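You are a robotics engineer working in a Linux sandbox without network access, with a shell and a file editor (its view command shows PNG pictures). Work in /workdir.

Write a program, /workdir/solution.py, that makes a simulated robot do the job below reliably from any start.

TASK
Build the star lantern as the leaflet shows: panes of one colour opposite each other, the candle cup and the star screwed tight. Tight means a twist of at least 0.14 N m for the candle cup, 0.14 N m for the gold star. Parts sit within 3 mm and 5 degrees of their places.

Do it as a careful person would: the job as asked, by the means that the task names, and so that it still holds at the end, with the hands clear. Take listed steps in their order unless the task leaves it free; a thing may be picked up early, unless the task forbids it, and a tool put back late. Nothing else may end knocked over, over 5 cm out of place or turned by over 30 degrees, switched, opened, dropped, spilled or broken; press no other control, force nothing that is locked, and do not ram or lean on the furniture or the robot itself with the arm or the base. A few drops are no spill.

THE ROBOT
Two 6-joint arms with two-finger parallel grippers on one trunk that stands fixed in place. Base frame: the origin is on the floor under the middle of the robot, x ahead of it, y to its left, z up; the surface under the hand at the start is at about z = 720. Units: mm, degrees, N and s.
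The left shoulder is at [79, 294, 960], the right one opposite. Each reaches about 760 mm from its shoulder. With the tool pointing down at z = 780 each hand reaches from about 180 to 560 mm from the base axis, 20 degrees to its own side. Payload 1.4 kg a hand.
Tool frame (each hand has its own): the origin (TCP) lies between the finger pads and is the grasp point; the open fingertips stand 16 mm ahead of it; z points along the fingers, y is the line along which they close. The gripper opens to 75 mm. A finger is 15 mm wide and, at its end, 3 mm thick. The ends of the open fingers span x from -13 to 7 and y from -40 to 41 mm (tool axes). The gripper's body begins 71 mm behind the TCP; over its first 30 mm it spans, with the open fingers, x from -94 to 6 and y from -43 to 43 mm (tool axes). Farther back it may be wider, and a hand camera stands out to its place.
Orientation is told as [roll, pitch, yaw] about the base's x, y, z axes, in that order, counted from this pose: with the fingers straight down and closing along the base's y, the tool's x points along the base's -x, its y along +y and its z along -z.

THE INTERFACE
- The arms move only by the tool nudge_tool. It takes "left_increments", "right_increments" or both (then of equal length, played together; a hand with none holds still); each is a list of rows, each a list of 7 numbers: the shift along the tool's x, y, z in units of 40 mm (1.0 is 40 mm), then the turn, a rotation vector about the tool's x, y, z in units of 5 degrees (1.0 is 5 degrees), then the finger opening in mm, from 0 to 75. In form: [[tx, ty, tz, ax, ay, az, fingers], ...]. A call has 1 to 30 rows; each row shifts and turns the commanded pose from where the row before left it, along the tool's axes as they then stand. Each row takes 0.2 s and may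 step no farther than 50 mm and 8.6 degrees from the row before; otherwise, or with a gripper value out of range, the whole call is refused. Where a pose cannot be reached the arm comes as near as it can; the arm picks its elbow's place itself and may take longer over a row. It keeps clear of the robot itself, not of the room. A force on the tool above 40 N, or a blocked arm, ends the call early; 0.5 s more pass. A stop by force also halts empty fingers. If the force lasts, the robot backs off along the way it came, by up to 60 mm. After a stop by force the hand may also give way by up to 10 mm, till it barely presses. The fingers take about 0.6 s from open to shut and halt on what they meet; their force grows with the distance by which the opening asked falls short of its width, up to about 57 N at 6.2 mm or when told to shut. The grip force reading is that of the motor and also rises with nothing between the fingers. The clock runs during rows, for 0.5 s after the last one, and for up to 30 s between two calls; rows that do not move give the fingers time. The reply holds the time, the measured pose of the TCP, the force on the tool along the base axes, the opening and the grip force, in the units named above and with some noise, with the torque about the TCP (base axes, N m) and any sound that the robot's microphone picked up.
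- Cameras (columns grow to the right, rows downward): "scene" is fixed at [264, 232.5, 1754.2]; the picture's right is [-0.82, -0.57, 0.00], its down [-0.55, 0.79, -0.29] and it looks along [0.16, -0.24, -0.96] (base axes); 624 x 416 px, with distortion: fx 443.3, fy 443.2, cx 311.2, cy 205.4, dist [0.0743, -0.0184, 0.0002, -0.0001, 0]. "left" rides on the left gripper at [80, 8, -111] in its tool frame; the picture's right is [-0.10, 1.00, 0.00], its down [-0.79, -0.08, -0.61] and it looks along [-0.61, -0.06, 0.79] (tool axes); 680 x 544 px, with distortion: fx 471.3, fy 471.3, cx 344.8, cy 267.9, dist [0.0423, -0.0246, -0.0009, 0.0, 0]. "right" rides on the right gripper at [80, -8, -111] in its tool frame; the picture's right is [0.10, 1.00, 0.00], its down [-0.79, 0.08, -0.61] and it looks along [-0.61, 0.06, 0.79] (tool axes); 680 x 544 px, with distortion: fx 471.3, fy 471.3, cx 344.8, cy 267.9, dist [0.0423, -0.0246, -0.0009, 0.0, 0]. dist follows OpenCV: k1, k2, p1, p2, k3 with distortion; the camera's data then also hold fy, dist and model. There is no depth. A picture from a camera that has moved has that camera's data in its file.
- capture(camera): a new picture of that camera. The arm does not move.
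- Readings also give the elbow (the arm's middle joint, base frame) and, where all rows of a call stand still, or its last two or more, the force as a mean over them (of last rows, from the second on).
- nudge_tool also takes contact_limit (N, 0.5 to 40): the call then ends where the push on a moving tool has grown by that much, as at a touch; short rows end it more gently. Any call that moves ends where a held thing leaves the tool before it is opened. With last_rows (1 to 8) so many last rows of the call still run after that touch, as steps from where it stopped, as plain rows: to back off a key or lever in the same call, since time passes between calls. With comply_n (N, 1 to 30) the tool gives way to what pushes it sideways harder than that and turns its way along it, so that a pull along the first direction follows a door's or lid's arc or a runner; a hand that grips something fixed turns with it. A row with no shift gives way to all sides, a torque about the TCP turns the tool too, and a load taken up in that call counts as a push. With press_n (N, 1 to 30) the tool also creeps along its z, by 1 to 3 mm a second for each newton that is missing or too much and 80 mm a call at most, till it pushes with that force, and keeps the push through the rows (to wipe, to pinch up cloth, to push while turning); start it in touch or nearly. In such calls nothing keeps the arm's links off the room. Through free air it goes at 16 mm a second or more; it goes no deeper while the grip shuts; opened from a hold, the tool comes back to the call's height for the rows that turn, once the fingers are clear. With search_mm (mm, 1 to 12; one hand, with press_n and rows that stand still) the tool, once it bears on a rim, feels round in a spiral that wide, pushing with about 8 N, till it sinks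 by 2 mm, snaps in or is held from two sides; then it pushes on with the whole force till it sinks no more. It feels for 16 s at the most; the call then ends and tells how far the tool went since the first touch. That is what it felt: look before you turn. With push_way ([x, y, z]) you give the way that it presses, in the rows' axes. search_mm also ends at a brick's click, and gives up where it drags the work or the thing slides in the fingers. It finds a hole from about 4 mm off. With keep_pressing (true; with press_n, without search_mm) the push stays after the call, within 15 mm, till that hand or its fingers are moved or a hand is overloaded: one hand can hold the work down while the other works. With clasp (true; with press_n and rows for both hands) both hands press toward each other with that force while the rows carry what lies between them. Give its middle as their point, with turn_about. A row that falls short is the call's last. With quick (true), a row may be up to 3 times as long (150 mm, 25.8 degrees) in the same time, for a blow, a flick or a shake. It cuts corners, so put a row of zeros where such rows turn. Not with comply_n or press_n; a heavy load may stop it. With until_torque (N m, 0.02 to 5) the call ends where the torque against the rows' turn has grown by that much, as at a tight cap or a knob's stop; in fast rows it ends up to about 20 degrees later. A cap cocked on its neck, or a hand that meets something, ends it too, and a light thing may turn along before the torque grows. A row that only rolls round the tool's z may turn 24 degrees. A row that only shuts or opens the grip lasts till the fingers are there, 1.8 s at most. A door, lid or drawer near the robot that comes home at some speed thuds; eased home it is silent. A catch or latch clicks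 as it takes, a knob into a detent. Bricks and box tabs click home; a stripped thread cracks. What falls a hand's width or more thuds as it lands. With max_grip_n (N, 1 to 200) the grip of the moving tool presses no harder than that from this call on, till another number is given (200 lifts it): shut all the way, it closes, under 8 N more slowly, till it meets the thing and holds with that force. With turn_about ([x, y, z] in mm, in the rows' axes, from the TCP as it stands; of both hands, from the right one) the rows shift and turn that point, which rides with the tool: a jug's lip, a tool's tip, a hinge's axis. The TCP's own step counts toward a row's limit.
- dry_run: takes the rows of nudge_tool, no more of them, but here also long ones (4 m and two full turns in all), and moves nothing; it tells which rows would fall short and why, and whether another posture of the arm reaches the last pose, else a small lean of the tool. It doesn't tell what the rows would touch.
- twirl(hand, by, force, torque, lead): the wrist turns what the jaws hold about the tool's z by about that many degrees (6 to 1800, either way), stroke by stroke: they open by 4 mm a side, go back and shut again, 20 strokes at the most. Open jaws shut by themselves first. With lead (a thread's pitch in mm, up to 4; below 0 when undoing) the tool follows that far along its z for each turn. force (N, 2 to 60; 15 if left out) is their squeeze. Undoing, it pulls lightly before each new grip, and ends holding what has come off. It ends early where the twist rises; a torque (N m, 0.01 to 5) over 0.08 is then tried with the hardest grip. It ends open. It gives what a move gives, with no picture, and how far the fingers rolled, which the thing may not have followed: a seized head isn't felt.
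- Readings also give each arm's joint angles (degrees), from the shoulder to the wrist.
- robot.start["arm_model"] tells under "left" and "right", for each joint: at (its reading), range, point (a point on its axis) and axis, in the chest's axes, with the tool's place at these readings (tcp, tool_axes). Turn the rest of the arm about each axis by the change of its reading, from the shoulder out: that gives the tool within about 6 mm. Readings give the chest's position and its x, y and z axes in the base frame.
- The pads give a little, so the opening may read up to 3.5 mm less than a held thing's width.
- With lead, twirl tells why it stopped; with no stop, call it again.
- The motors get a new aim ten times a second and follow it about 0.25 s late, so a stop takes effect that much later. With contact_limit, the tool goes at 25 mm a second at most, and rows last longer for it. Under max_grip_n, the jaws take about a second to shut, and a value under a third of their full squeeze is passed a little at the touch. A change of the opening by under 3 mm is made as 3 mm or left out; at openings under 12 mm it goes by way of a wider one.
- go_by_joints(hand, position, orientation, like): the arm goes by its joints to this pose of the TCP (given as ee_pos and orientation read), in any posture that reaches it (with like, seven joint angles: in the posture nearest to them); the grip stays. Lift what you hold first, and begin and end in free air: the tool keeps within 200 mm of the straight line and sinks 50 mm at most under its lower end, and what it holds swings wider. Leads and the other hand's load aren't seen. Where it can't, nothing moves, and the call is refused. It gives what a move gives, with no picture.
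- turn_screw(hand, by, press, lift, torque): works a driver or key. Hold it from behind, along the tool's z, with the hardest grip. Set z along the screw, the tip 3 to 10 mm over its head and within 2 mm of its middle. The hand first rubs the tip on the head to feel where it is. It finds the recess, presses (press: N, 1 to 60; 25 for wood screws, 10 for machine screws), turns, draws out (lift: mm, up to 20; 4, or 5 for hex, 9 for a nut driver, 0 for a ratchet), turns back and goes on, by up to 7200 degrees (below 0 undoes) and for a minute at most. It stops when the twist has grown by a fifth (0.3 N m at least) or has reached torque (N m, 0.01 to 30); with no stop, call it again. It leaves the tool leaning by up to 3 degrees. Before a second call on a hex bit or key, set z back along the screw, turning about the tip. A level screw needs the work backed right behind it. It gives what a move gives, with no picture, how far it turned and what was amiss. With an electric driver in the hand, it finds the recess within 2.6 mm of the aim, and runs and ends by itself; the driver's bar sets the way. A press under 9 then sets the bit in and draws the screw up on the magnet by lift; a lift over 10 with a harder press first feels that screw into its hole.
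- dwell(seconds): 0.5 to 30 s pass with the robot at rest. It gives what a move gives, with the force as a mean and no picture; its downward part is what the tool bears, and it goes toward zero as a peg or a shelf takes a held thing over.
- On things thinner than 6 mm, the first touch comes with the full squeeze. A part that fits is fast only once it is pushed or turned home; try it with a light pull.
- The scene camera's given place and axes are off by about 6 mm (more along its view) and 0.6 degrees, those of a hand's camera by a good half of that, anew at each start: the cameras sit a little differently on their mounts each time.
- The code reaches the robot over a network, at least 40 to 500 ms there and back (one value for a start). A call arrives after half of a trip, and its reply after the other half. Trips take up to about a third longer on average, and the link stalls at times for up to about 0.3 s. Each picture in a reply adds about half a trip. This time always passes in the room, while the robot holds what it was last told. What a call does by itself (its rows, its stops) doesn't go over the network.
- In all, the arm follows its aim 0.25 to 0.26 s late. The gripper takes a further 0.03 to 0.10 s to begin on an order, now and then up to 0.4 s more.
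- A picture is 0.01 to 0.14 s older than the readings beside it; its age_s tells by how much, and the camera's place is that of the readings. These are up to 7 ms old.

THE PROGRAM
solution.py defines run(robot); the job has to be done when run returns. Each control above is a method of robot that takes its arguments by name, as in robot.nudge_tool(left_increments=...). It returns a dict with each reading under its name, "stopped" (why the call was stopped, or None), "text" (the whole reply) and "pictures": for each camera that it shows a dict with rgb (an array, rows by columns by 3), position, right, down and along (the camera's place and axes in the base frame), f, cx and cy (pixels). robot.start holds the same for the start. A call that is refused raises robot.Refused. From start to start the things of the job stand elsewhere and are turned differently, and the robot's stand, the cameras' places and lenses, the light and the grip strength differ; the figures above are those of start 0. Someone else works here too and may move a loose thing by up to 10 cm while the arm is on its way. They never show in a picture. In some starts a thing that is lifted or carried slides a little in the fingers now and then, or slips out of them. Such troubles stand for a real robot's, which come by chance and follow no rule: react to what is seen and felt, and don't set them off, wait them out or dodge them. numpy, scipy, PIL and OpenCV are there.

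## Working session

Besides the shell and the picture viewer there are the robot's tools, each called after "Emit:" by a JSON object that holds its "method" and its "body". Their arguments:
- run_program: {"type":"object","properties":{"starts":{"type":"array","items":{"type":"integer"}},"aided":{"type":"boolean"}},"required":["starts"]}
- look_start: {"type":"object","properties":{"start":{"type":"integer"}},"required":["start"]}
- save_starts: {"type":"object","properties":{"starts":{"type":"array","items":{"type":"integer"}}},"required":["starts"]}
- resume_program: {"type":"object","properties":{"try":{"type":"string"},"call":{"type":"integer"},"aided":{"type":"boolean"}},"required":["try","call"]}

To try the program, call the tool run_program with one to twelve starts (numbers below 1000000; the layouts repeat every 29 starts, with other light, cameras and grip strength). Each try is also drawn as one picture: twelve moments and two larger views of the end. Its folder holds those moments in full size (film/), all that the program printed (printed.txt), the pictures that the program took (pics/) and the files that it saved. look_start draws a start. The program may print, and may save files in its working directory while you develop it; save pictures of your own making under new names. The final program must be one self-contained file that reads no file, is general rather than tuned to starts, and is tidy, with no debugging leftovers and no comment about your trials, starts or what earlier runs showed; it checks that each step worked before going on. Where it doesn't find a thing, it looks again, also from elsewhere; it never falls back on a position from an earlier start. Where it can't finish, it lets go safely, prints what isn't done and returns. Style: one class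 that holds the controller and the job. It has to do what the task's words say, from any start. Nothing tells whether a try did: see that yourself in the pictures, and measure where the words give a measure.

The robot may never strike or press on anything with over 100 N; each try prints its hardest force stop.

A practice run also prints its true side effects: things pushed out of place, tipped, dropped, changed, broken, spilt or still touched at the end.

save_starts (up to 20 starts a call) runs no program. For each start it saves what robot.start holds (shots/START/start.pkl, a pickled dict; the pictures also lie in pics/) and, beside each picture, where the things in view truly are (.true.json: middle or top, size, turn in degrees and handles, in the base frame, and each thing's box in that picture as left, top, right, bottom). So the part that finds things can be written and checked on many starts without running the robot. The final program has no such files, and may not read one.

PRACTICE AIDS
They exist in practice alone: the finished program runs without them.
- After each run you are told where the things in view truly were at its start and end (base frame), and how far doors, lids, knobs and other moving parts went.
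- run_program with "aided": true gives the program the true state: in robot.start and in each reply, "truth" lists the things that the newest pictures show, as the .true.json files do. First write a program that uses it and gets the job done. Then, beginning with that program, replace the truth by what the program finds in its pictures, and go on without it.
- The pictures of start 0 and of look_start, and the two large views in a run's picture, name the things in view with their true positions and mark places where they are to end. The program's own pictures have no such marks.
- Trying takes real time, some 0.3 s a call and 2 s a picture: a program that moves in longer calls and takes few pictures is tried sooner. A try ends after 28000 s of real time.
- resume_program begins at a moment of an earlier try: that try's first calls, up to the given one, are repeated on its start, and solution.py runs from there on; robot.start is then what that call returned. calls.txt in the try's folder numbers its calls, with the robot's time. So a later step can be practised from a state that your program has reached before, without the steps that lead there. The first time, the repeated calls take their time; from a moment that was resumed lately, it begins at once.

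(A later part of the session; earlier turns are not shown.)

```bash
cd /workdir; ls src dev t; wc -l src/*; cat dev/build.sh; cat t/full.py; cat dev/devrun.py
```

```text
dev:
build.sh
chk1.py
chk2.py
chk3.py
chk4.py
cl.py
crop.py
devrun.py
dv.py
ed.py
ev.py
ex1.py
ex2.py
ex3.py
ex4.py
ex5.py
fg.py
fr.py
fr2.py
fs.py
ghost.py
kin.py
lg.sh
lib.py
lib0.py
meas.py
meas2.py
mont.py
mp.py
ms1.py
ms2.py
ms3.py
ms4.py
o1.py
off.py
pl.py
pl2.py
pl3.py
pl4.py
pl5.py
pl6.py
pp.py
rp1.py
sc1.py
sc2.py
sc3.py
seg.sh
st.py
sv.py
sw.py
tri.py
vis0.py
yw.py
zf.py

src:
a_const.py
a_head.py
a_parts.py
b0_init.py
b_arm.py
b_kin.py
b_plan.py
c_look.py
c_vision.py
d_survey.py
e_choose.py
e_grip.py
f_fit.py
f_screw.py
f_steps.py
z_run.py

t:
common.py
full.py
j1.py
j2.py
nop.py
panes.py
r1.py
r2.py
r3.py
r4.py
r5.py
s1.py
s2.py
s3.py
s4.py
s5.py
s6.py
s7.py
tip.py
    62 src/a_const.py
   139 src/a_head.py
   129 src/a_parts.py
    33 src/b0_init.py
   182 src/b_arm.py
    45 src/b_kin.py
   150 src/b_plan.py
   282 src/c_look.py
   219 src/c_vision.py
    83 src/d_survey.py
   168 src/e_choose.py
   174 src/e_grip.py
   295 src/f_fit.py
    77 src/f_screw.py
   152 src/f_steps.py
     4 src/z_run.py
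  2194 total
#!/bin/bash
# usage: build.sh script.py  (dev build)   |  build.sh final
cd /workdir/src
F="a_head.py a_const.py a_parts.py b0_init.py b_kin.py b_arm.py b_plan.py c_vision.py c_look.py $(ls d_*.py e_*.py f_*.py 2>/dev/null)"
if [ "$1" = final ]; then cat $F z_run.py > ../solution.py; else cat $F ../dev/devrun.py ../$1 > ../solution.py; fi
cat $F ../dev/devrun.py > ../dev/lib.py
python -m py_compile ../solution.py && wc -l ../solution.py
def run(robot):
    L=begin(robot);L.limit=3700;L.job(-1)


exec(open('/workdir/dev/dv.py').read())
KIND={'short candle':'candle','grooved post':'post','red pane':'pane','green pane':'pane','top frame':'frame','tin roof':'roof','candle cup':'cup','gold star':'star','lantern base':'base'}
class Counted:
    def __init__(s,robot,n=0): s.r=robot;s.n=n;s.start=robot.start;s.Refused=robot.Refused;s.truth={};s.log=None
    def __getattr__(s,k):
        f=getattr(s.r,k)
        def g(**kw):
            try: r=f(**kw)
            except s.Refused as e:
                if s.log: s.log('REFUSED',k,str(e)[:300])
                raise
            s.n+=1
            if isinstance(r,dict):
                if r.get('stopped') and s.log: s.log('STOP',k,r['stopped'])
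                if 'truth' in r: s.last_truth=r['truth']
                t=r.get('text','')
                if s.log and r.get('sound'): s.log('SOUND',r.get('sound'))
            return r
        return g
class Dev(LanternBuilder):
    loud=1
    def log(s,*a):
        if s.loud:
          with open('log.txt','a') as f: print(f'[{s.robot.n} {s.reply.get("time",0):.0f}s]',*[np.round(x,2) if isinstance(x,(float,np.floating,np.ndarray)) else x for x in a],file=f)
    def say(s,*a):
        s.log(*a);print(*[np.round(x,2) if isinstance(x,(float,np.floating,np.ndarray)) else x for x in a])
    def follow(s,arm,path,*a,**k):
        r=super().follow(arm,path,*a,**k);d=arm.joints-np.array(path)[-1]
        if r and (np.abs(d)>2).any(): s.log('SHORT',arm.name,d,'goal',np.array(path)[-1],s.reply['text'].split('\n')[0][:250])
        return r
    def play(s,arm,aims,**k):
        if s.reply.get('time',0)>getattr(s,'limit',1e9): raise TimeoutError('time limit')
        a0,q0,n=arm.aimed,arm.joints,s.robot.n;r=super().play(arm,aims,**k)
        if not getattr(s,'offline',0):
            with open('plays.pkl','ab') as f: pickle.dump(dict(n=n,arm=arm.name,a0=a0,q0=q0,aims=np.array(aims),q1=arm.joints,raw=s.reply[arm.name+'_joint angles'],ok=r,held=arm.held and arm.held.kind,tag=getattr(s,'tag',None),F=s.reply[arm.name+'_wrist_force'],T=s.reply[arm.name+'_wrist_torque'],w=arm.width,t=s.reply['time'],text=s.reply['text'].split('\ntime')[0][:300] if not s.reply['text'].startswith('time') else '',rest=s.resting(arm,q0)-q0,kick=arm.kick.copy()),f)
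        return r
    def note(s,*a): s.log('NOTE',*a)
    def report(s,w): s.log('REPORT',w);print(s.robot.n,w)
    def plan(s,parts,seat):
        t=time.process_time();P=super().plan(parts,seat);z=P.grip[:3,2]
        s.log('PLAN',P.part.kind,P.arm.name,P.score,'grip',P.grip[:3,3],'tilt %.0f'%np.degrees(np.arccos(-z[2])),'via' if P.place is not None else 'berth h%.0f lean%.0f'%(P.berth[2,3],np.degrees(np.arccos(P.berth[2,2]))),'cpu %.0f'%(time.process_time()-t));return P
    def plan_ahead(s,part):
        t=time.process_time();P=super().plan_ahead(part);s.log('AHEAD',P and (P.arm.name,round(P.score,1),(P.place-s.base.pose)[:2,3].round()),'cpu %.0f'%(time.process_time()-t));return P
    def find(s,view,part,near=None):
        r=super().find(view,part,near);s.log('  find',part.kind,view.name,r,getattr(part,'merit',0),'true',s.true(part));return r
    def over_mouth(s,arm,mouth,gap):
        s.mouth=mouth;s.log('  line',gap,difference(arm.held.pose,mouth));return super().over_mouth(arm,mouth,gap)
    def swing(s,arm,*a):
        n=s.robot.n;super().swing(arm,*a);s.off(arm,s.mouth,f'SWUNG{s.robot.n-n}')
    def swing_in(s,arm,*a):
        r=super().swing_in(arm,*a);s.off(arm,s.mouth,f'IN {r}');return r
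    def overlaps(s,pane,posts,view):
        r=super().overlaps(pane,posts,view);s.log('LAPS',r,[round(float(b.score),2) for b in posts]);return r
    def face_grooves(s,views,post):
        p=post.pose;super().face_grooves(views,post)
        if abs(difference(p,post.pose)).max()>1: s.log('GROOVES',difference(post.pose,p))
    def sits(s,part,seat,supports,views):
        r=super().sits(part,seat,supports,views);s.log('  sits',r,part.score,part.marks,[(round(float(b.score),2),b.marks) for b in supports]);return r
    def observe(s,arm,supports,*a):
        v=super().observe(arm,supports,*a)
        if getattr(s,'mouth',None) is not None: s.log('   obs',difference(arm.held.pose,s.mouth),'base',difference(s.base.pose,s.board.pose)[[0,1,5]],*[difference(b.pose,s.base.pose@b.seat)[3:] for b in supports or []],'sc',[(round(float(b.score),2),b.marks) for b in [s.base,*(supports or [])]])
        return v
    def slide(s,arm,goal,*a,**k):
        r=super().slide(arm,goal,*a,**k)
        if getattr(s,'film',0):
            s.log('  slid',difference(s.tool(arm),goal),'F',np.array(s.reply[arm.name+'_wrist_force']),'w',arm.width);s.look(s.other(arm))
        return r
    def tip_up(s,arm):
        s.film=0
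        try: super().tip_up(arm)
        finally: s.film=0
    def let_go(s,arm):
        if getattr(s,'mouth',None) is not None: s.off(arm,s.mouth,'LETGO')
        s.mouth=None;super().let_go(arm)
    def check_seat(s,arm,part,seat,supports):
        try: super().check_seat(arm,part,seat,supports)
        finally: s.log('SEAT',part.kind,part.score,None if part.pose is None else difference(part.pose,s.base.pose@seat))
    def take(s,arm,part,grip):
        super().take(arm,part,grip);s.log('TOOK',part.kind,arm.width,s.reply[arm.name+'_grip_force'])
        if getattr(s,'weigh',0) and part.kind in ('frame','roof','pane'):
            s.slide(arm,lifted(s.tool(arm),25));s.anchor(arm);q=arm.joints;a=s.resting(arm,q);b=s.band(arm,q)*(0,0,0,1,0,0);e=[]
            for w in (1,-1):
                s.play(arm,[*np.linspace(arm.aimed,a+w*2.2*b,8)[1:],a+w*2.2*b]);e.append((arm.aimed-a-(arm.joints-q))[3])
            s.relax(arm);per=s.lean(arm,q,Z,placed(part.pose,part.shape.middle*Z))[3];s.log('WEIGH',part.kind,HANDLING[part.kind].weight+np.mean(e)/per,'per',per,'half',(e[0]-e[1])/2,b[3])
    def job(s,start=0,stop=99,skip=()):
        for k,(name,step) in enumerate(s.steps(),-1):
            if start<=k<stop and k not in skip:
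                if k>=0: s.check(f'step{k}')
                s.log('STEP',k,name,'cpu %.0f'%time.process_time(),'MB',__import__('resource').getrusage(0).ru_maxrss//1024)
                try:
                    if not s.persist(step): s.say('FAILED',k,name);return
                except Exception as e:
                    import traceback;s.log('CRASH',traceback.format_exc()[-1200:]);s.say('CRASH',k,repr(e)[:80]);return
        s.check(f'step{min(stop,k+1)}');s.say('done',s.robot.n,'calls',s.reply['time'],'s cpu %.0f'%time.process_time())
    def keep(s,view,bodies=None):
        os.makedirs('v',exist_ok=True)
        bodies=s.known() if bodies is None else bodies
        pts=[s.project(view,placed(b.pose,m[0])) for b,m in zip(bodies,s.outlines(view,bodies,[],3))]
        pickle.dump((view.shot,view.name,np.concatenate(pts).astype(np.float32),s.project(view,np.array(getattr(s,'focus',None) if getattr(s,'focus',None) is not None else s.base.pose[:3,3]))),open(f'v/{view.n:04d}.pkl','wb'))
    def snap(s,name):
        s.check(f'{s.robot.n:04d}',True);v=super().snap(name);v.n=s.robot.n;v.shot=s.robot.shots=vars(s.robot).get('shots',-1)+1;return v
    def look(s,arm,unsure=()):
        t=time.process_time();p=s.tool(arm)@arm.mount;v=super().look(arm,unsure)
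        s.log('look',arm.name,'sure' if v.sure else 'fair' if v.fair else 'UNSURE',v.score,v.marks,'chg',difference(v.pose,p),'cpu %.1f'%(time.process_time()-t));s.keep(v);return v
    def measure(s,views,b,loose=()):
        p=b.guess;super().measure(views,b,loose);s.focus=placed(b.pose,b.shape.middle*Z)
        s.log('  measure',b.kind,b.score,b.marks,'chg',difference(b.pose,p),'vague',s.vagueness(b),'true',s.true(b))
        for v in views: s.keep(v)
    def see_grasp(s,arm):
        p=arm.grasp;v=super().see_grasp(arm);b=arm.held;s.focus=s.tool(arm)[:3,3];s.log('  grasp',b.score,b.marks,'chg',difference(arm.grasp,p),'w',arm.width);s.keep(v,[b]);return v
    def trim(s,arm,goal,point,weights,tries=10):
        n=s.robot.n;j=s.jacobian(arm,goal,point);m=j@(goal-arm.joints);s.tag='trim';r=super().trim(arm,goal,point,weights,tries);s.tag=None
        s.log('  trim',r,s.robot.n-n,m,'->',j@(goal-arm.joints));return r
    def off(s,arm,seat,tag=''):
        s.log('  off',tag,difference(arm.held.pose,seat),'F',np.array(s.reply[arm.name+'_wrist_force']),'aim-q',arm.aimed-s.resting(arm,arm.joints),'w',arm.width)
    def true(s,part):
        """truth of the nearest thing of that kind in the newest picture: centre relative to the base, tilt, yaw"""
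        th=getattr(s.robot,'last_truth',None) if 'last_truth' in vars(s.robot) else None
        if not th or part.pose is None: return None
        if isinstance(th,dict): th=th.get('things',th)
        c=[t for t in th if KIND.get(t['name'])==part.kind]
        if not c or getattr(s,'B',None) is None: return None
        mine=pose(s.B)@inverse(s.board.pose)@part.pose
        t=min(c,key=lambda t:np.linalg.norm(np.array(t['centre'])-mine[:3,3]-part.shape.middle*mine[:3,2]))
        return str(np.round(np.array(t['centre'])-placed(mine,(0,0,t['size'][2]/2)),1))+f" t{t.get('tilt')} y{t.get('yaw')}"
    def check(s,name,quiet=False):
        if getattr(s,'offline',0): return
        os.makedirs('ck',exist_ok=True)
        st={k:v for k,v in vars(s).items() if k!='robot'};st['reply']={k:v for k,v in s.reply.items() if k!='pictures'};st['n']=s.robot.n;st['shots']=vars(s.robot).get('shots',-1)+1
        class P(pickle.Pickler):
            def persistent_id(p,o):
                for k,v in SHAPES.items():
                    if o is v: return k
        with open(f'ck/{name}.pkl','wb') as f: P(f).dump(st)
        if not quiet: s.log('CHECKPOINT',name,s.robot.n)
def restore(robot,path):
    class U(pickle.Unpickler):
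        def persistent_load(p,k): return SHAPES[k]
    st=U(open(path,'rb')).load();L=Dev.__new__(Dev);L.robot=Counted(robot,st.pop('n'));vars(L).update(st);L.unrest=0;[vars(b).setdefault('missed',False) for b in L.things];[vars(b).setdefault('gap',4*(b.kind in THREADED and b.seat is None)) for b in L.things];[vars(a).setdefault(k,v) for a in L.arms for k,v in dict(adrift=False,bias=np.zeros(6),motors=a.joints).items()];[vars(a).update(wear=np.ones(6),kick=np.tile([1.4,1.15,1.15,1.1,1.2,1.15],(2,1))) for a in L.arms if not hasattr(a,'wear')];L.robot.log=L.log;return L
def begin(robot):
    L=Dev(Counted(robot));L.robot.log=L.log
    p=[t['centre'] for t in robot.start.get('truth',[]) if t['name']=='grooved post']
    if p: p=min(p,key=lambda c:c[1]);L.B=np.array([p[0]+130,p[1]-200,729])
    return L
def pics_of(run):
    import glob
    return [f for f in sorted(glob.glob(run+'/pics/*.png'),key=lambda f:int(os.path.basename(f).split('_')[0])) if not os.path.basename(f).startswith('000_')]
def replay(run,n):
    """the state just before the capture that is call n, with a robot that hands out the run's pictures from there on"""
    import json
    files=pics_of(run)
    def capture(camera):
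        f=files[L.shots];L.shots+=1;d=json.load(open(f[:-3]+'json'));assert camera in f,(camera,f)
        return {'pictures':{camera:{**d,'rgb':cv2.imread(f)[...,::-1]}}}
    L=restore(Record(start=None,Refused=KeyError,capture=capture),f'{run}/ck/{n-1:04d}.pkl');L.offline=1
    L.log=lambda *a:print(*[np.round(x,2) if isinstance(x,(float,np.floating,np.ndarray)) else x for x in a]);L.keep=lambda *a,**k:0
    return L

def plays(run):
    out=[]
    with open(run+'/plays.pkl','rb') as f:
        while True:
            try: out.append(pickle.load(f))
            except EOFError: return out
```

```bash
cd /workdir; cat src/a_head* src/a_const* src/a_parts* src/b0_init*
```

```text
"""Builds the star lantern with two soft arms, guided by edge models fitted to camera pictures.

Units are mm, degrees, N and s. Poses are 4x4 matrices. Every part has its origin at the middle of its foot.
"""
import itertools
from functools import partial
from types import SimpleNamespace as Record

import cv2
import numpy as np
from numpy.lib.stride_tricks import sliding_window_view
from scipy.sparse.csgraph import dijkstra
from scipy.spatial import ConvexHull
from scipy.spatial.transform import Rotation

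cv2.setNumThreads(1)

X, Y, Z = np.eye(3)
DOWN = np.diag([-1.0, 1.0, -1.0])
SQUARE = np.array([(1, 1), (-1, 1), (-1, -1), (1, -1)], float)


def unit(vectors):
    return vectors / np.maximum(np.linalg.norm(vectors, axis=-1, keepdims=True), 1e-9)


def rotation(vector):
    return cv2.Rodrigues(np.radians(np.asarray(vector, float)))[0]


def pose(position=(0, 0, 0), axes=np.eye(3)):
    matrix = np.eye(4)
    matrix[:3, :3], matrix[:3, 3] = axes, position
    return matrix


def spun(angle, axis=Z):
    return pose(axes=rotation(angle * np.asarray(axis, float)))


def inverse(matrix):
    return np.linalg.inv(matrix)


def placed(matrix, points):
    return np.asarray(points, float) @ matrix[:3, :3].T + matrix[:3, 3]


def difference(new, old):
    """The shift and the turn, in base axes, that take one pose to another."""
    relative = new[:3, :3] @ old[:3, :3].T
    return np.r_[new[:3, 3] - old[:3, 3], np.degrees(cv2.Rodrigues(relative)[0].ravel())]


def moved(matrix, change):
    change = np.r_[change, np.zeros(6 - len(change))]
    return pose(matrix[:3, 3] + change[:3], rotation(change[3:]) @ matrix[:3, :3])


def lifted(matrix, height):
    return pose(height * Z) @ matrix


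def held_at(position, yaw, tilt, side=0):
    """A tool pose: fingers down, tipped forward by tilt and then swung round by yaw."""
    return pose(position, rotation(yaw * Z) @ rotation(-tilt * Y) @ rotation(side * X) @ DOWN)


def ramp(values, low, high):
    return np.clip((values - low) / (high - low), 0, 1)


def spread(shift, turn):
    return np.diag(np.r_[np.ones(3) * shift, np.ones(3) * turn] ** 2)


def rectangle(x0, x1, y0, y1, z):
    return np.array([(x1, y1, z), (x0, y1, z), (x0, y0, z), (x1, y0, z)], float)


def square(half, z, x=0, y=0):
    return rectangle(x - half, x + half, y - half, y + half, z)


def circle(radius, z, count=20):
    angles = np.arange(count) * 2 * np.pi / count
    return np.c_[radius * np.cos(angles), radius * np.sin(angles), np.full(count, z)]


def loop(corners):
    return list(zip(corners, np.roll(corners, -1, axis=0)))


def cage(bottom, top):
    return loop(bottom) + loop(top) + list(zip(bottom, top))


def block(x0, x1, y0, y1, z0, z1):
    return np.r_[rectangle(x0, x1, y0, y1, z0), rectangle(x0, x1, y0, y1, z1)]


def pillar(half, z0, z1, x=0, y=0):
    return np.r_[square(half, z0, x, y), square(half, z1, x, y)]


def drum(radius, z0, z1):
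    return np.r_[circle(radius, z0, 10), circle(radius, z1, 10)]


def faces(corners):
    """Fourteen planes (normal, distance), some perhaps repeated, that bound the convex hull of some corners."""
    planes = ConvexHull(corners).equations * [1, 1, 1, -1]
    return np.resize(planes[np.unique(planes.round(2) + 0.0, axis=0, return_index=True)[1]], (14, 4))


def filling(corners):
    """The corners of a convex solid and a coarse grid of points in it."""
    ticks = [np.linspace(low, high, int((high - low) / 15) + 2) for low, high in zip(corners.min(0), corners.max(0))]
    grid, planes = np.stack(np.meshgrid(*ticks), -1).reshape(-1, 3), faces(corners)
    return np.r_[corners, grid[(grid @ planes[:, :3].T - planes[:, 3]).max(1) < 0.5]]


def shape(edges=(), solids=(), rods=(), **more):
    """Edges and round walls (radius, foot, top) show in pictures; convex solids hide and obstruct."""
    boxes = [block(*np.c_[solid.min(0), solid.max(0)].ravel()) for solid in solids]
    cloud = np.concatenate([filling(solid) for solid in solids]) if 'colour' in more else None
    return Record(edges=np.array(edges, float).reshape(-1, 2, 3), rods=rods, boxes=np.reshape(boxes, (-1, 8, 3)),
                  planes=np.reshape([faces(solid) for solid in solids], (-1, 14, 4)), solids=solids, cloud=cloud, **more)


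def solids_of(bodies):
    """The planes and bounding corners of some bodies' solids in the base frame, widened by each body's blur."""
    planes, boxes = [], []
    for body in bodies:
        normals = body.shape.planes[..., :3] @ body.pose[:3, :3].T
        distances = body.shape.planes[..., 3] + normals @ body.pose[:3, 3] + getattr(body, 'blur', 0)
        planes.append(np.dstack([normals, distances]))
        boxes.append(placed(body.pose, body.shape.boxes))
    return np.concatenate(planes), np.concatenate(boxes)


# The arm: each joint's plane of turning and its offset from the joint before, and the tool on the last one.
HINGES = [(0, 1), (2, 0), (2, 0), (2, 0), (1, 2), (0, 1)]
LINKS = np.array([(0, 0, 0), (20, 0, 0), (0, 0, 264), (245, 0, 60), (0, 0, -74), (0, 0, 0)], float)
FLANGE = pose((-44, 0, -166.35), DOWN)
LOWEST, HIGHEST = np.array([-140, -80, -58, -175, -86, -115]), np.array([140, 112, 82, -5, 86, 115])
FRICTION, LOAD_FRICTION = np.array([0.52, 0.05, 0.5, 0.62, 0.72, 0.8]), np.array([0, 1.5, 0.55, 0.5, 0.6, 0])
BACKLASH, THROW = np.array([0.065, 0.02, 0.02, 0.02, 0.03, 0.03]), np.array([0.25, 360, 360, 360, 360, 360])
SAG = np.array([0, 0.2, 0.15, 0.07, 0.35, 0])
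STIFFNESS = np.radians([80e3, 80e3, 80e3, 12e3, 12e3, 12e3])

# How far the true arm may be from its readings: stand, joint offsets, sag under load, play under load, free play.
ARM_DOUBT = np.array([11, 8, 3, 0.2, 0.2, 0.4, 0.8, 0.8, 1.0, 2.2, 2.2, 2.2, 0, 0.5, 0.5, 0.6, 0.5, 0.2,
                      0, 0, 0, 0.3, 0.4, 0.3, 0.15, 0.1, 0.1, 0.2, 0.3, 0.35])

# A finger's outline as its own camera sees it, with y counted from the finger's inner face.
FINGER_OUTLINE = np.array([(9.3, 24.1, -56.5), (8.6, 15.8, -34.5), (8.1, 7.6, -13.7), (8, 5.1, 0.7), (7.8, 3, 13.5),
                           (7.8, 0.2, 12.5), (-2.6, 0.2, 12.7), (-13.9, 0.3, 1.1), (-24.5, 0.8, -11.4),
                           (-41.9, 2.1, -30.7)])
# Its cross sections: z, far edge x, thickness.
FINGER_SECTIONS = np.array([(14, -3, 3), (-14, -27, 8), (-35, -48, 16), (-60, -88, 26), (-70, -88, 27)], float)


def finger_shape(sign):
    cuts = [rectangle(far, 8.5, 0, sign * thickness, z) for z, far, thickness in FINGER_SECTIONS]
    return shape(solids=[np.r_[a, b] for a, b in zip(cuts, cuts[1:])])


def finger_balls():
    """Balls (x, y, z, radius) that fill a finger."""
    balls = []
    for z in (12.5, 7, 1, -6, -14, -23, -33, -45, -58):
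        far, thickness = (np.interp(-z, -FINGER_SECTIONS[:, 0], FINGER_SECTIONS[:, n]) for n in (1, 2))
        radius = thickness / 2
        count = int((8.5 - far) / (thickness + 4)) + 2
        balls += [(x, radius, z, radius) for x in np.linspace(8.5 - radius, far + radius, count)]
    return np.array(balls)


FINGERS = {sign: finger_shape(sign) for sign in (-1, 1)}
FINGER_BALLS = finger_balls()
PALM = shape(solids=[block(-94, 10, -66, 66, -101, -62)])

# Solids and balls of the links, by the frame that they ride on: shoulder, elbow, wrist pitch, tool.
LINK_SHAPES = {
    0: shape(solids=[block(-45, 45, -42, 42, -40, 310)]),
    1: shape(solids=[block(-20, 275, -32, 32, 25, 95)]),
    2: shape(solids=[block(-32, 70, -34, 34, -40, 32), block(30, 102, -30, 30, -104, -40)]),
    4: shape(solids=[block(-94, 10, -45, 45, -101, -61), drum(30, -196, -101) + (-44, 0, 0),
                     block(-20, 100, -10, 10, -132, -118), block(72, 106, -24, 24, -140, -104)]),
}
LINK_BALLS = {
    1: np.array([(x, 0, 60, 46) for x in range(0, 241, 40)], float),
    2: np.array([(0, 0, 0, 48), (40, 0, -20, 42), (55, 0, -74, 39), (80, 0, -74, 39)], float),
    4: np.array([(x, y, -83, 20) for x in (-76, -53, -31, -9) for y in (-27, 0, 27)]
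                + [(-44, 0, z, 32) for z in (-115, -140, -166)] + [(x, 0, -125, 10) for x in (0, 20, 40, 60)]
                + [(88, y, -121, 22) for y in (-6, 6)], float),
}

STAND_OFF = 45
SPARE = 16


def board_shape():
    """The board with its racks, holders and corner brackets. Its origin lies under the middle of the base."""
    racks = [block(-148, -112, 176, 404, 0, 13.7), block(-175, -65, -400.3, -209.3, 0, 19.9)]
    edges = loop(rectangle(-214.8, 124.8, -419.8, 419.8, 0))
    edges += [edge for rack in racks for edge in cage(rack[:4], rack[4:])]
    edges += [edge for radius in (12.5, 18.1) for edge in loop(circle(radius, 7) + (-159.8, -139.8, 0))]
    solids = racks + [drum(18, 0, 7) + (-160, -140, 0), pillar(2.5, 0, 6, -80, -140), block(-215, 125, -420, 420, -9, 0)]
    for signs in SQUARE:
        corners = np.array([(66, 36), (75.7, 36), (75.7, 75.7), (36, 75.7), (36, 66)]) * signs
        top = np.c_[corners, np.full(5, 7.7)]
        edges += loop(top)[:4] + loop(top * (1, 1, 0))[:4]
        solids += [block(top[2, 0], end[0], top[2, 1], end[1], 0, 8) for end in top[::4]]
    return shape(edges, solids)


def plate_edges(hole):
    holes = [edge for corner in 50 * SQUARE for z in (0.3, 17.7) for edge in loop(square(hole, z, *corner))]
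    return cage(square(64.9, 0.3), square(64.9, 17.7)) + holes


def post_shape():
    """A post with tenons at both ends and grooves in its -x and +y faces."""
    edges = cage(square(9.9, 14), square(9.9, 142)) + cage(square(5, 1), square(5, 155))
    for side in (-2.05, 2.05):
        edges += [((-9.9, side, 14), (-9.9, side, 142)), ((side, 9.9, 14), (side, 9.9, 142))]
    return shape(edges, [pillar(9.9, 14, 142), pillar(5, 0.5, 155.5)], colour='post', middle=78)


def star_shape():
    angles, radii = np.arange(10) * np.pi / 5, np.tile([22, 9.5], 5)
    rim, hubs = np.c_[radii * np.sin(angles), 0 * angles, 33 + radii * np.cos(angles)], [(0, 5, 33), (0, -5, 33)]
    edges = loop(rim) + loop(circle(12.9, 1.2)) + loop(circle(12.9, 14.8))
    edges += [(corner, hub) for corner in rim[::2] for hub in hubs]
    points = [np.r_[rim[[n - 1, n, n + 1]], hubs] for n in range(0, 10, 2)]
    return shape(edges, [drum(13, 0.5, 15.5)] + points, [(12.9, 1.2, 14.8)], colour='brass', middle=22)


def pane_shape(seated=False):
    """A pane. Once it is seated, only its top shows well."""
    corners = block(-44, 44, -1.45, 1.45, 0, 127)
    return shape(loop(corners[4:]) if seated else cage(corners[:4], corners[4:]), [corners], colour='glass', middle=63.5)


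SHAPES = {
    'board': board_shape(),
    'base': shape(plate_edges(5.5) + loop(circle(3, 27, 8)), [pillar(64.9, 0, 17.7), drum(3, 17, 27)], [(3, 18, 27)],
                  colour='wood', middle=9),
    'cup': shape(loop(circle(16, 0.2)) + loop(circle(16, 29.8)) + loop(circle(13, 29.8)), [drum(16, 0, 29.8)],
                 [(16, 0, 30)], colour='brass', middle=15),
    'candle': shape(loop(circle(11, 0)) + loop(circle(11, 68.5)), [drum(11, 0, 68.5), drum(7, 68, 72), drum(1, 72, 80)],
                    [(11, 0, 68.5)], colour='wax', middle=36),
    'post': post_shape(),
    'pane': pane_shape(),
    'seated pane': pane_shape(True),
    'frame': shape(plate_edges(5.8) + cage(square(35.2, 0.3), square(35.2, 17.7)),
                   [placed(spun(90 * n), block(35.2, 64.9, -64.9, 64.9, 0.3, 17.7)) for n in range(4)],
                   colour='wood', middle=9),
    'roof': shape(cage(square(72.4, 12), square(14.9, 47)) + cage(square(14.9, 47), square(14.9, 69))[4:]
                  + loop(circle(3, 77.5, 8)),
                  [np.r_[square(72.4, 10), square(72.4, 12), square(14.9, 47)], pillar(14.9, 47, 69),
                   pillar(34, 0, 10), drum(3, 69, 77.5)], [(3, 69, 77.5)], colour='tin', middle=30),
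    'star': star_shape(),
}

# Room to keep out of, in the board's frame: the table, the leaflet behind the board and what lies beside it.
SURROUNDINGS = shape(solids=[block(-900, 600, -1200, 1200, -200, -9), block(-20, 500, -800, -445, -9, 135),
                             np.r_[rectangle(138, 600, -330, 330, -9), rectangle(215, 600, -330, 330, 300)]])

# The racks: where a part stands in each socket, how deep that is, and the turns in which it fits.
RACKS = {'post': Record(sockets=[pose((-130, 200 + 60 * n, 0)) for n in range(4)], depth=14, turns=4),
         'pane': Record(sockets=[pose((-120, -225 - 52 * n, 0)) for n in range(4)], depth=20, turns=1)}


def handling(kind, width, spots, yaws, tilts, turns, best_tilt, backs=(0,), lift=30, gap=5, hover=22, falls=(), **more):
    """The grips on a part (tool poses in its frame), how handy each is, and the turns that leave the part alike."""
    planes = solids_of([Record(shape=PALM, pose=np.eye(4), blur=3)] + [
        Record(shape=form, pose=pose(sign * (width / 2 + 1.5) * Y)) for sign, form in FINGERS.items()])[0]
    grips, merits = [], []
    for spot, yaw, tilt, back in itertools.product(spots, yaws, tilts, backs):
        grip = held_at(spot, yaw, tilt) @ pose(-back * Z)
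        points = placed(inverse(grip), SHAPES[kind].cloud)
        if (planes[..., :3] @ points.T - planes[..., 3:]).max(1).min() > 0:
            grips.append(grip)
            merits.append(-abs(tilt - best_tilt) / 150 - 0.3 * spots.index(spot) / (len(spots) + 3) - 0.03 * back)
    return Record(width=width, grips=np.array(grips), merits=np.array(merits), turns=np.array(turns), lift=lift, gap=gap,
                  hover=hover, falls=list(falls), **more)


def all_round(count):
    return [spun(360 * n / count) for n in range(count)]


def heights(*values):
    return [(0, 0, value) for value in values]


# The lift clears a part's rack, the entry is how far above its seat a part first meets the lantern, and the
# slack (shifts and turns in its own axes) is how far it may be off there. The part is brought to the hover and
# lined up at the gap, both counted from there. The stances are the ways in which it comes to rest: its tip,
# its roll and the height of its middle. The falls are further stances, after a drop or on the board's edge.
HANDLING = {
    'cup': handling('cup', 32, heights(21, 25), [0], range(-40, 131, 5), all_round(24), 35, weight=0.4, entry=9,
                    slack=(0.5, 0.5, 2.5, 1.2, 1.2, 30), stances=[(0, 0, 15)], falls=[(90, 0, 16)]),
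    'candle': handling('candle', 22, heights(52, 58), [0], range(-40, 91, 10), all_round(24), 35, (0, 6), weight=0.25,
                       entry=16, slack=(0.8, 0.8, 2.5, 2, 2, 30), stances=[(0, 0, 36)], falls=[(90, 0, 11)]),
    'post': handling('post', 20, heights(112, 128, 95), range(0, 360, 90), range(-90, 91, 10),
                     [np.eye(4), pose(156 * Z) @ spun(180, unit(Y - X))], 35, (0, 8), weight=0.3, lift=34, entry=14,
                     slack=(0.65, 0.65, 2.5, 1.2, 1.2, 1.5), stances=[(90, 0, 10), (90, 180, 10)]),
    'pane': handling('pane', 3, [(x, 0, z) for z in (110, 102, 118) for x in (0, 15, -15)], [0], range(-90, 96, 5), all_round(2),
                     60, weight=0.4, lift=40, entry=128, gap=19, hover=28, slack=(0.8, 0.45, 2.5, 1.2, 0.8, 0.4), stances=[]),
    'frame': handling('frame', 30, [(x, y, z) for z in (17, 20) for x in (0, 10, -10) for y in (50, -50)], [0],
                      range(-40, 61, 10), all_round(4), 30, weight=1.0, entry=14, gap=6,
                      slack=(0.65, 0.65, 2.5, 0.8, 0.8, 0.5), stances=[(0, 0, 9)]),
    'roof': handling('roof', 30, heights(62, 66), [0], range(-50, 101, 5), all_round(4), 35, weight=1.5, entry=10, gap=6,
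                     slack=(0.6, 0.6, 2.5, 1, 1, 0.8), stances=[(0, 0, 30)]),
    'star': handling('star', 26, heights(12, 17, 6), (0, 60, 75, 90, 105, 120), range(-140, 151, 10), all_round(2), 80, (0, 5, 9),
                     weight=0.3, entry=9, slack=(0.5, 0.5, 2.5, 1.2, 1.2, 30), stances=[(0, 0, 22), (105, 11, 9.8)],
                     falls=[(105, -11, 9.8), (90, 10, 8), (90, -10, 8), (110, 25, 12), (110, -25, 12)]),
}

# Where each part belongs in the base's frame. Posts and panes are given by the turn about the base's middle.
SEATS = {'cup': pose(18 * Z), 'candle': pose(32 * Z), 'post': pose((50, -50, 4)), 'pane': pose((0, 50, 18)),
         'frame': pose(146 * Z), 'roof': pose(154 * Z), 'star': pose(223 * Z)}

# The parts that are screwed on: the heights and tilts of the grips that may turn them, and the push that steadies them.
TURNING_SQUEEZE, TIGHT = 28, 0.22
THREADED = {'cup': Record(grips=[(23, 35), (23, 45), (24, 53), (23, 20)], push=2), 'star': Record(grips=[(12.5, 80), (13, 88)], push=4)}


class Setback(Exception):
    """A step has gone wrong and has to be begun again."""


class LanternBuilder:
    """Drives the robot through the steps of the leaflet."""

    def __init__(self, robot):
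        self.robot = robot
        self.random = np.random.default_rng(0)
        self.arms = [self.arm_of('left', 1), self.arm_of('right', -1)]
        self.things, self.greys, self.unrest = [], {}, 0
        self.board = self.base = self.scene_pose = None
        self.read(robot.start)
        for arm in self.arms:
            self.find_mount(arm, self.view_of(robot.start['pictures'][arm.name], arm.name))

    def arm_of(self, name, side):
        points = np.array(self.robot.start['arm_model'][name]['point']) + self.robot.start['chest position']
        return Record(name=name, side=side, foot=np.r_[points[0, :2], points[1, 2]], joints=np.zeros(6), motors=np.zeros(6),
                      home=np.array([38.0 * side, -12, 14, -28, 0, 0]), opening=75, squeeze=15, held=None, grasp=None,
                      grasp_doubt=None, aimed=None, soon=[], stop=None, adrift=False,
                      errors=np.zeros(30), doubt=np.diag(ARM_DOUBT ** 2), mount=None, mount_score=-1, lens=None,
                      wear=np.ones(6), kick=np.tile([1.4, 1.15, 1.15, 1.1, 1.2, 1.15], (2, 1)))

    def add(self, kind, where=None):
        part = Record(kind=kind, shape=SHAPES[kind], colour=getattr(SHAPES[kind], 'colour', None), pose=where, guess=where,
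                      spread=spread(1, 1), firm=where is not None, origin=where, seat=None, riders=[], carrier=None,
                      gap=4 * (kind in THREADED), missed=False)
        self.things.append(part)
        return part
```

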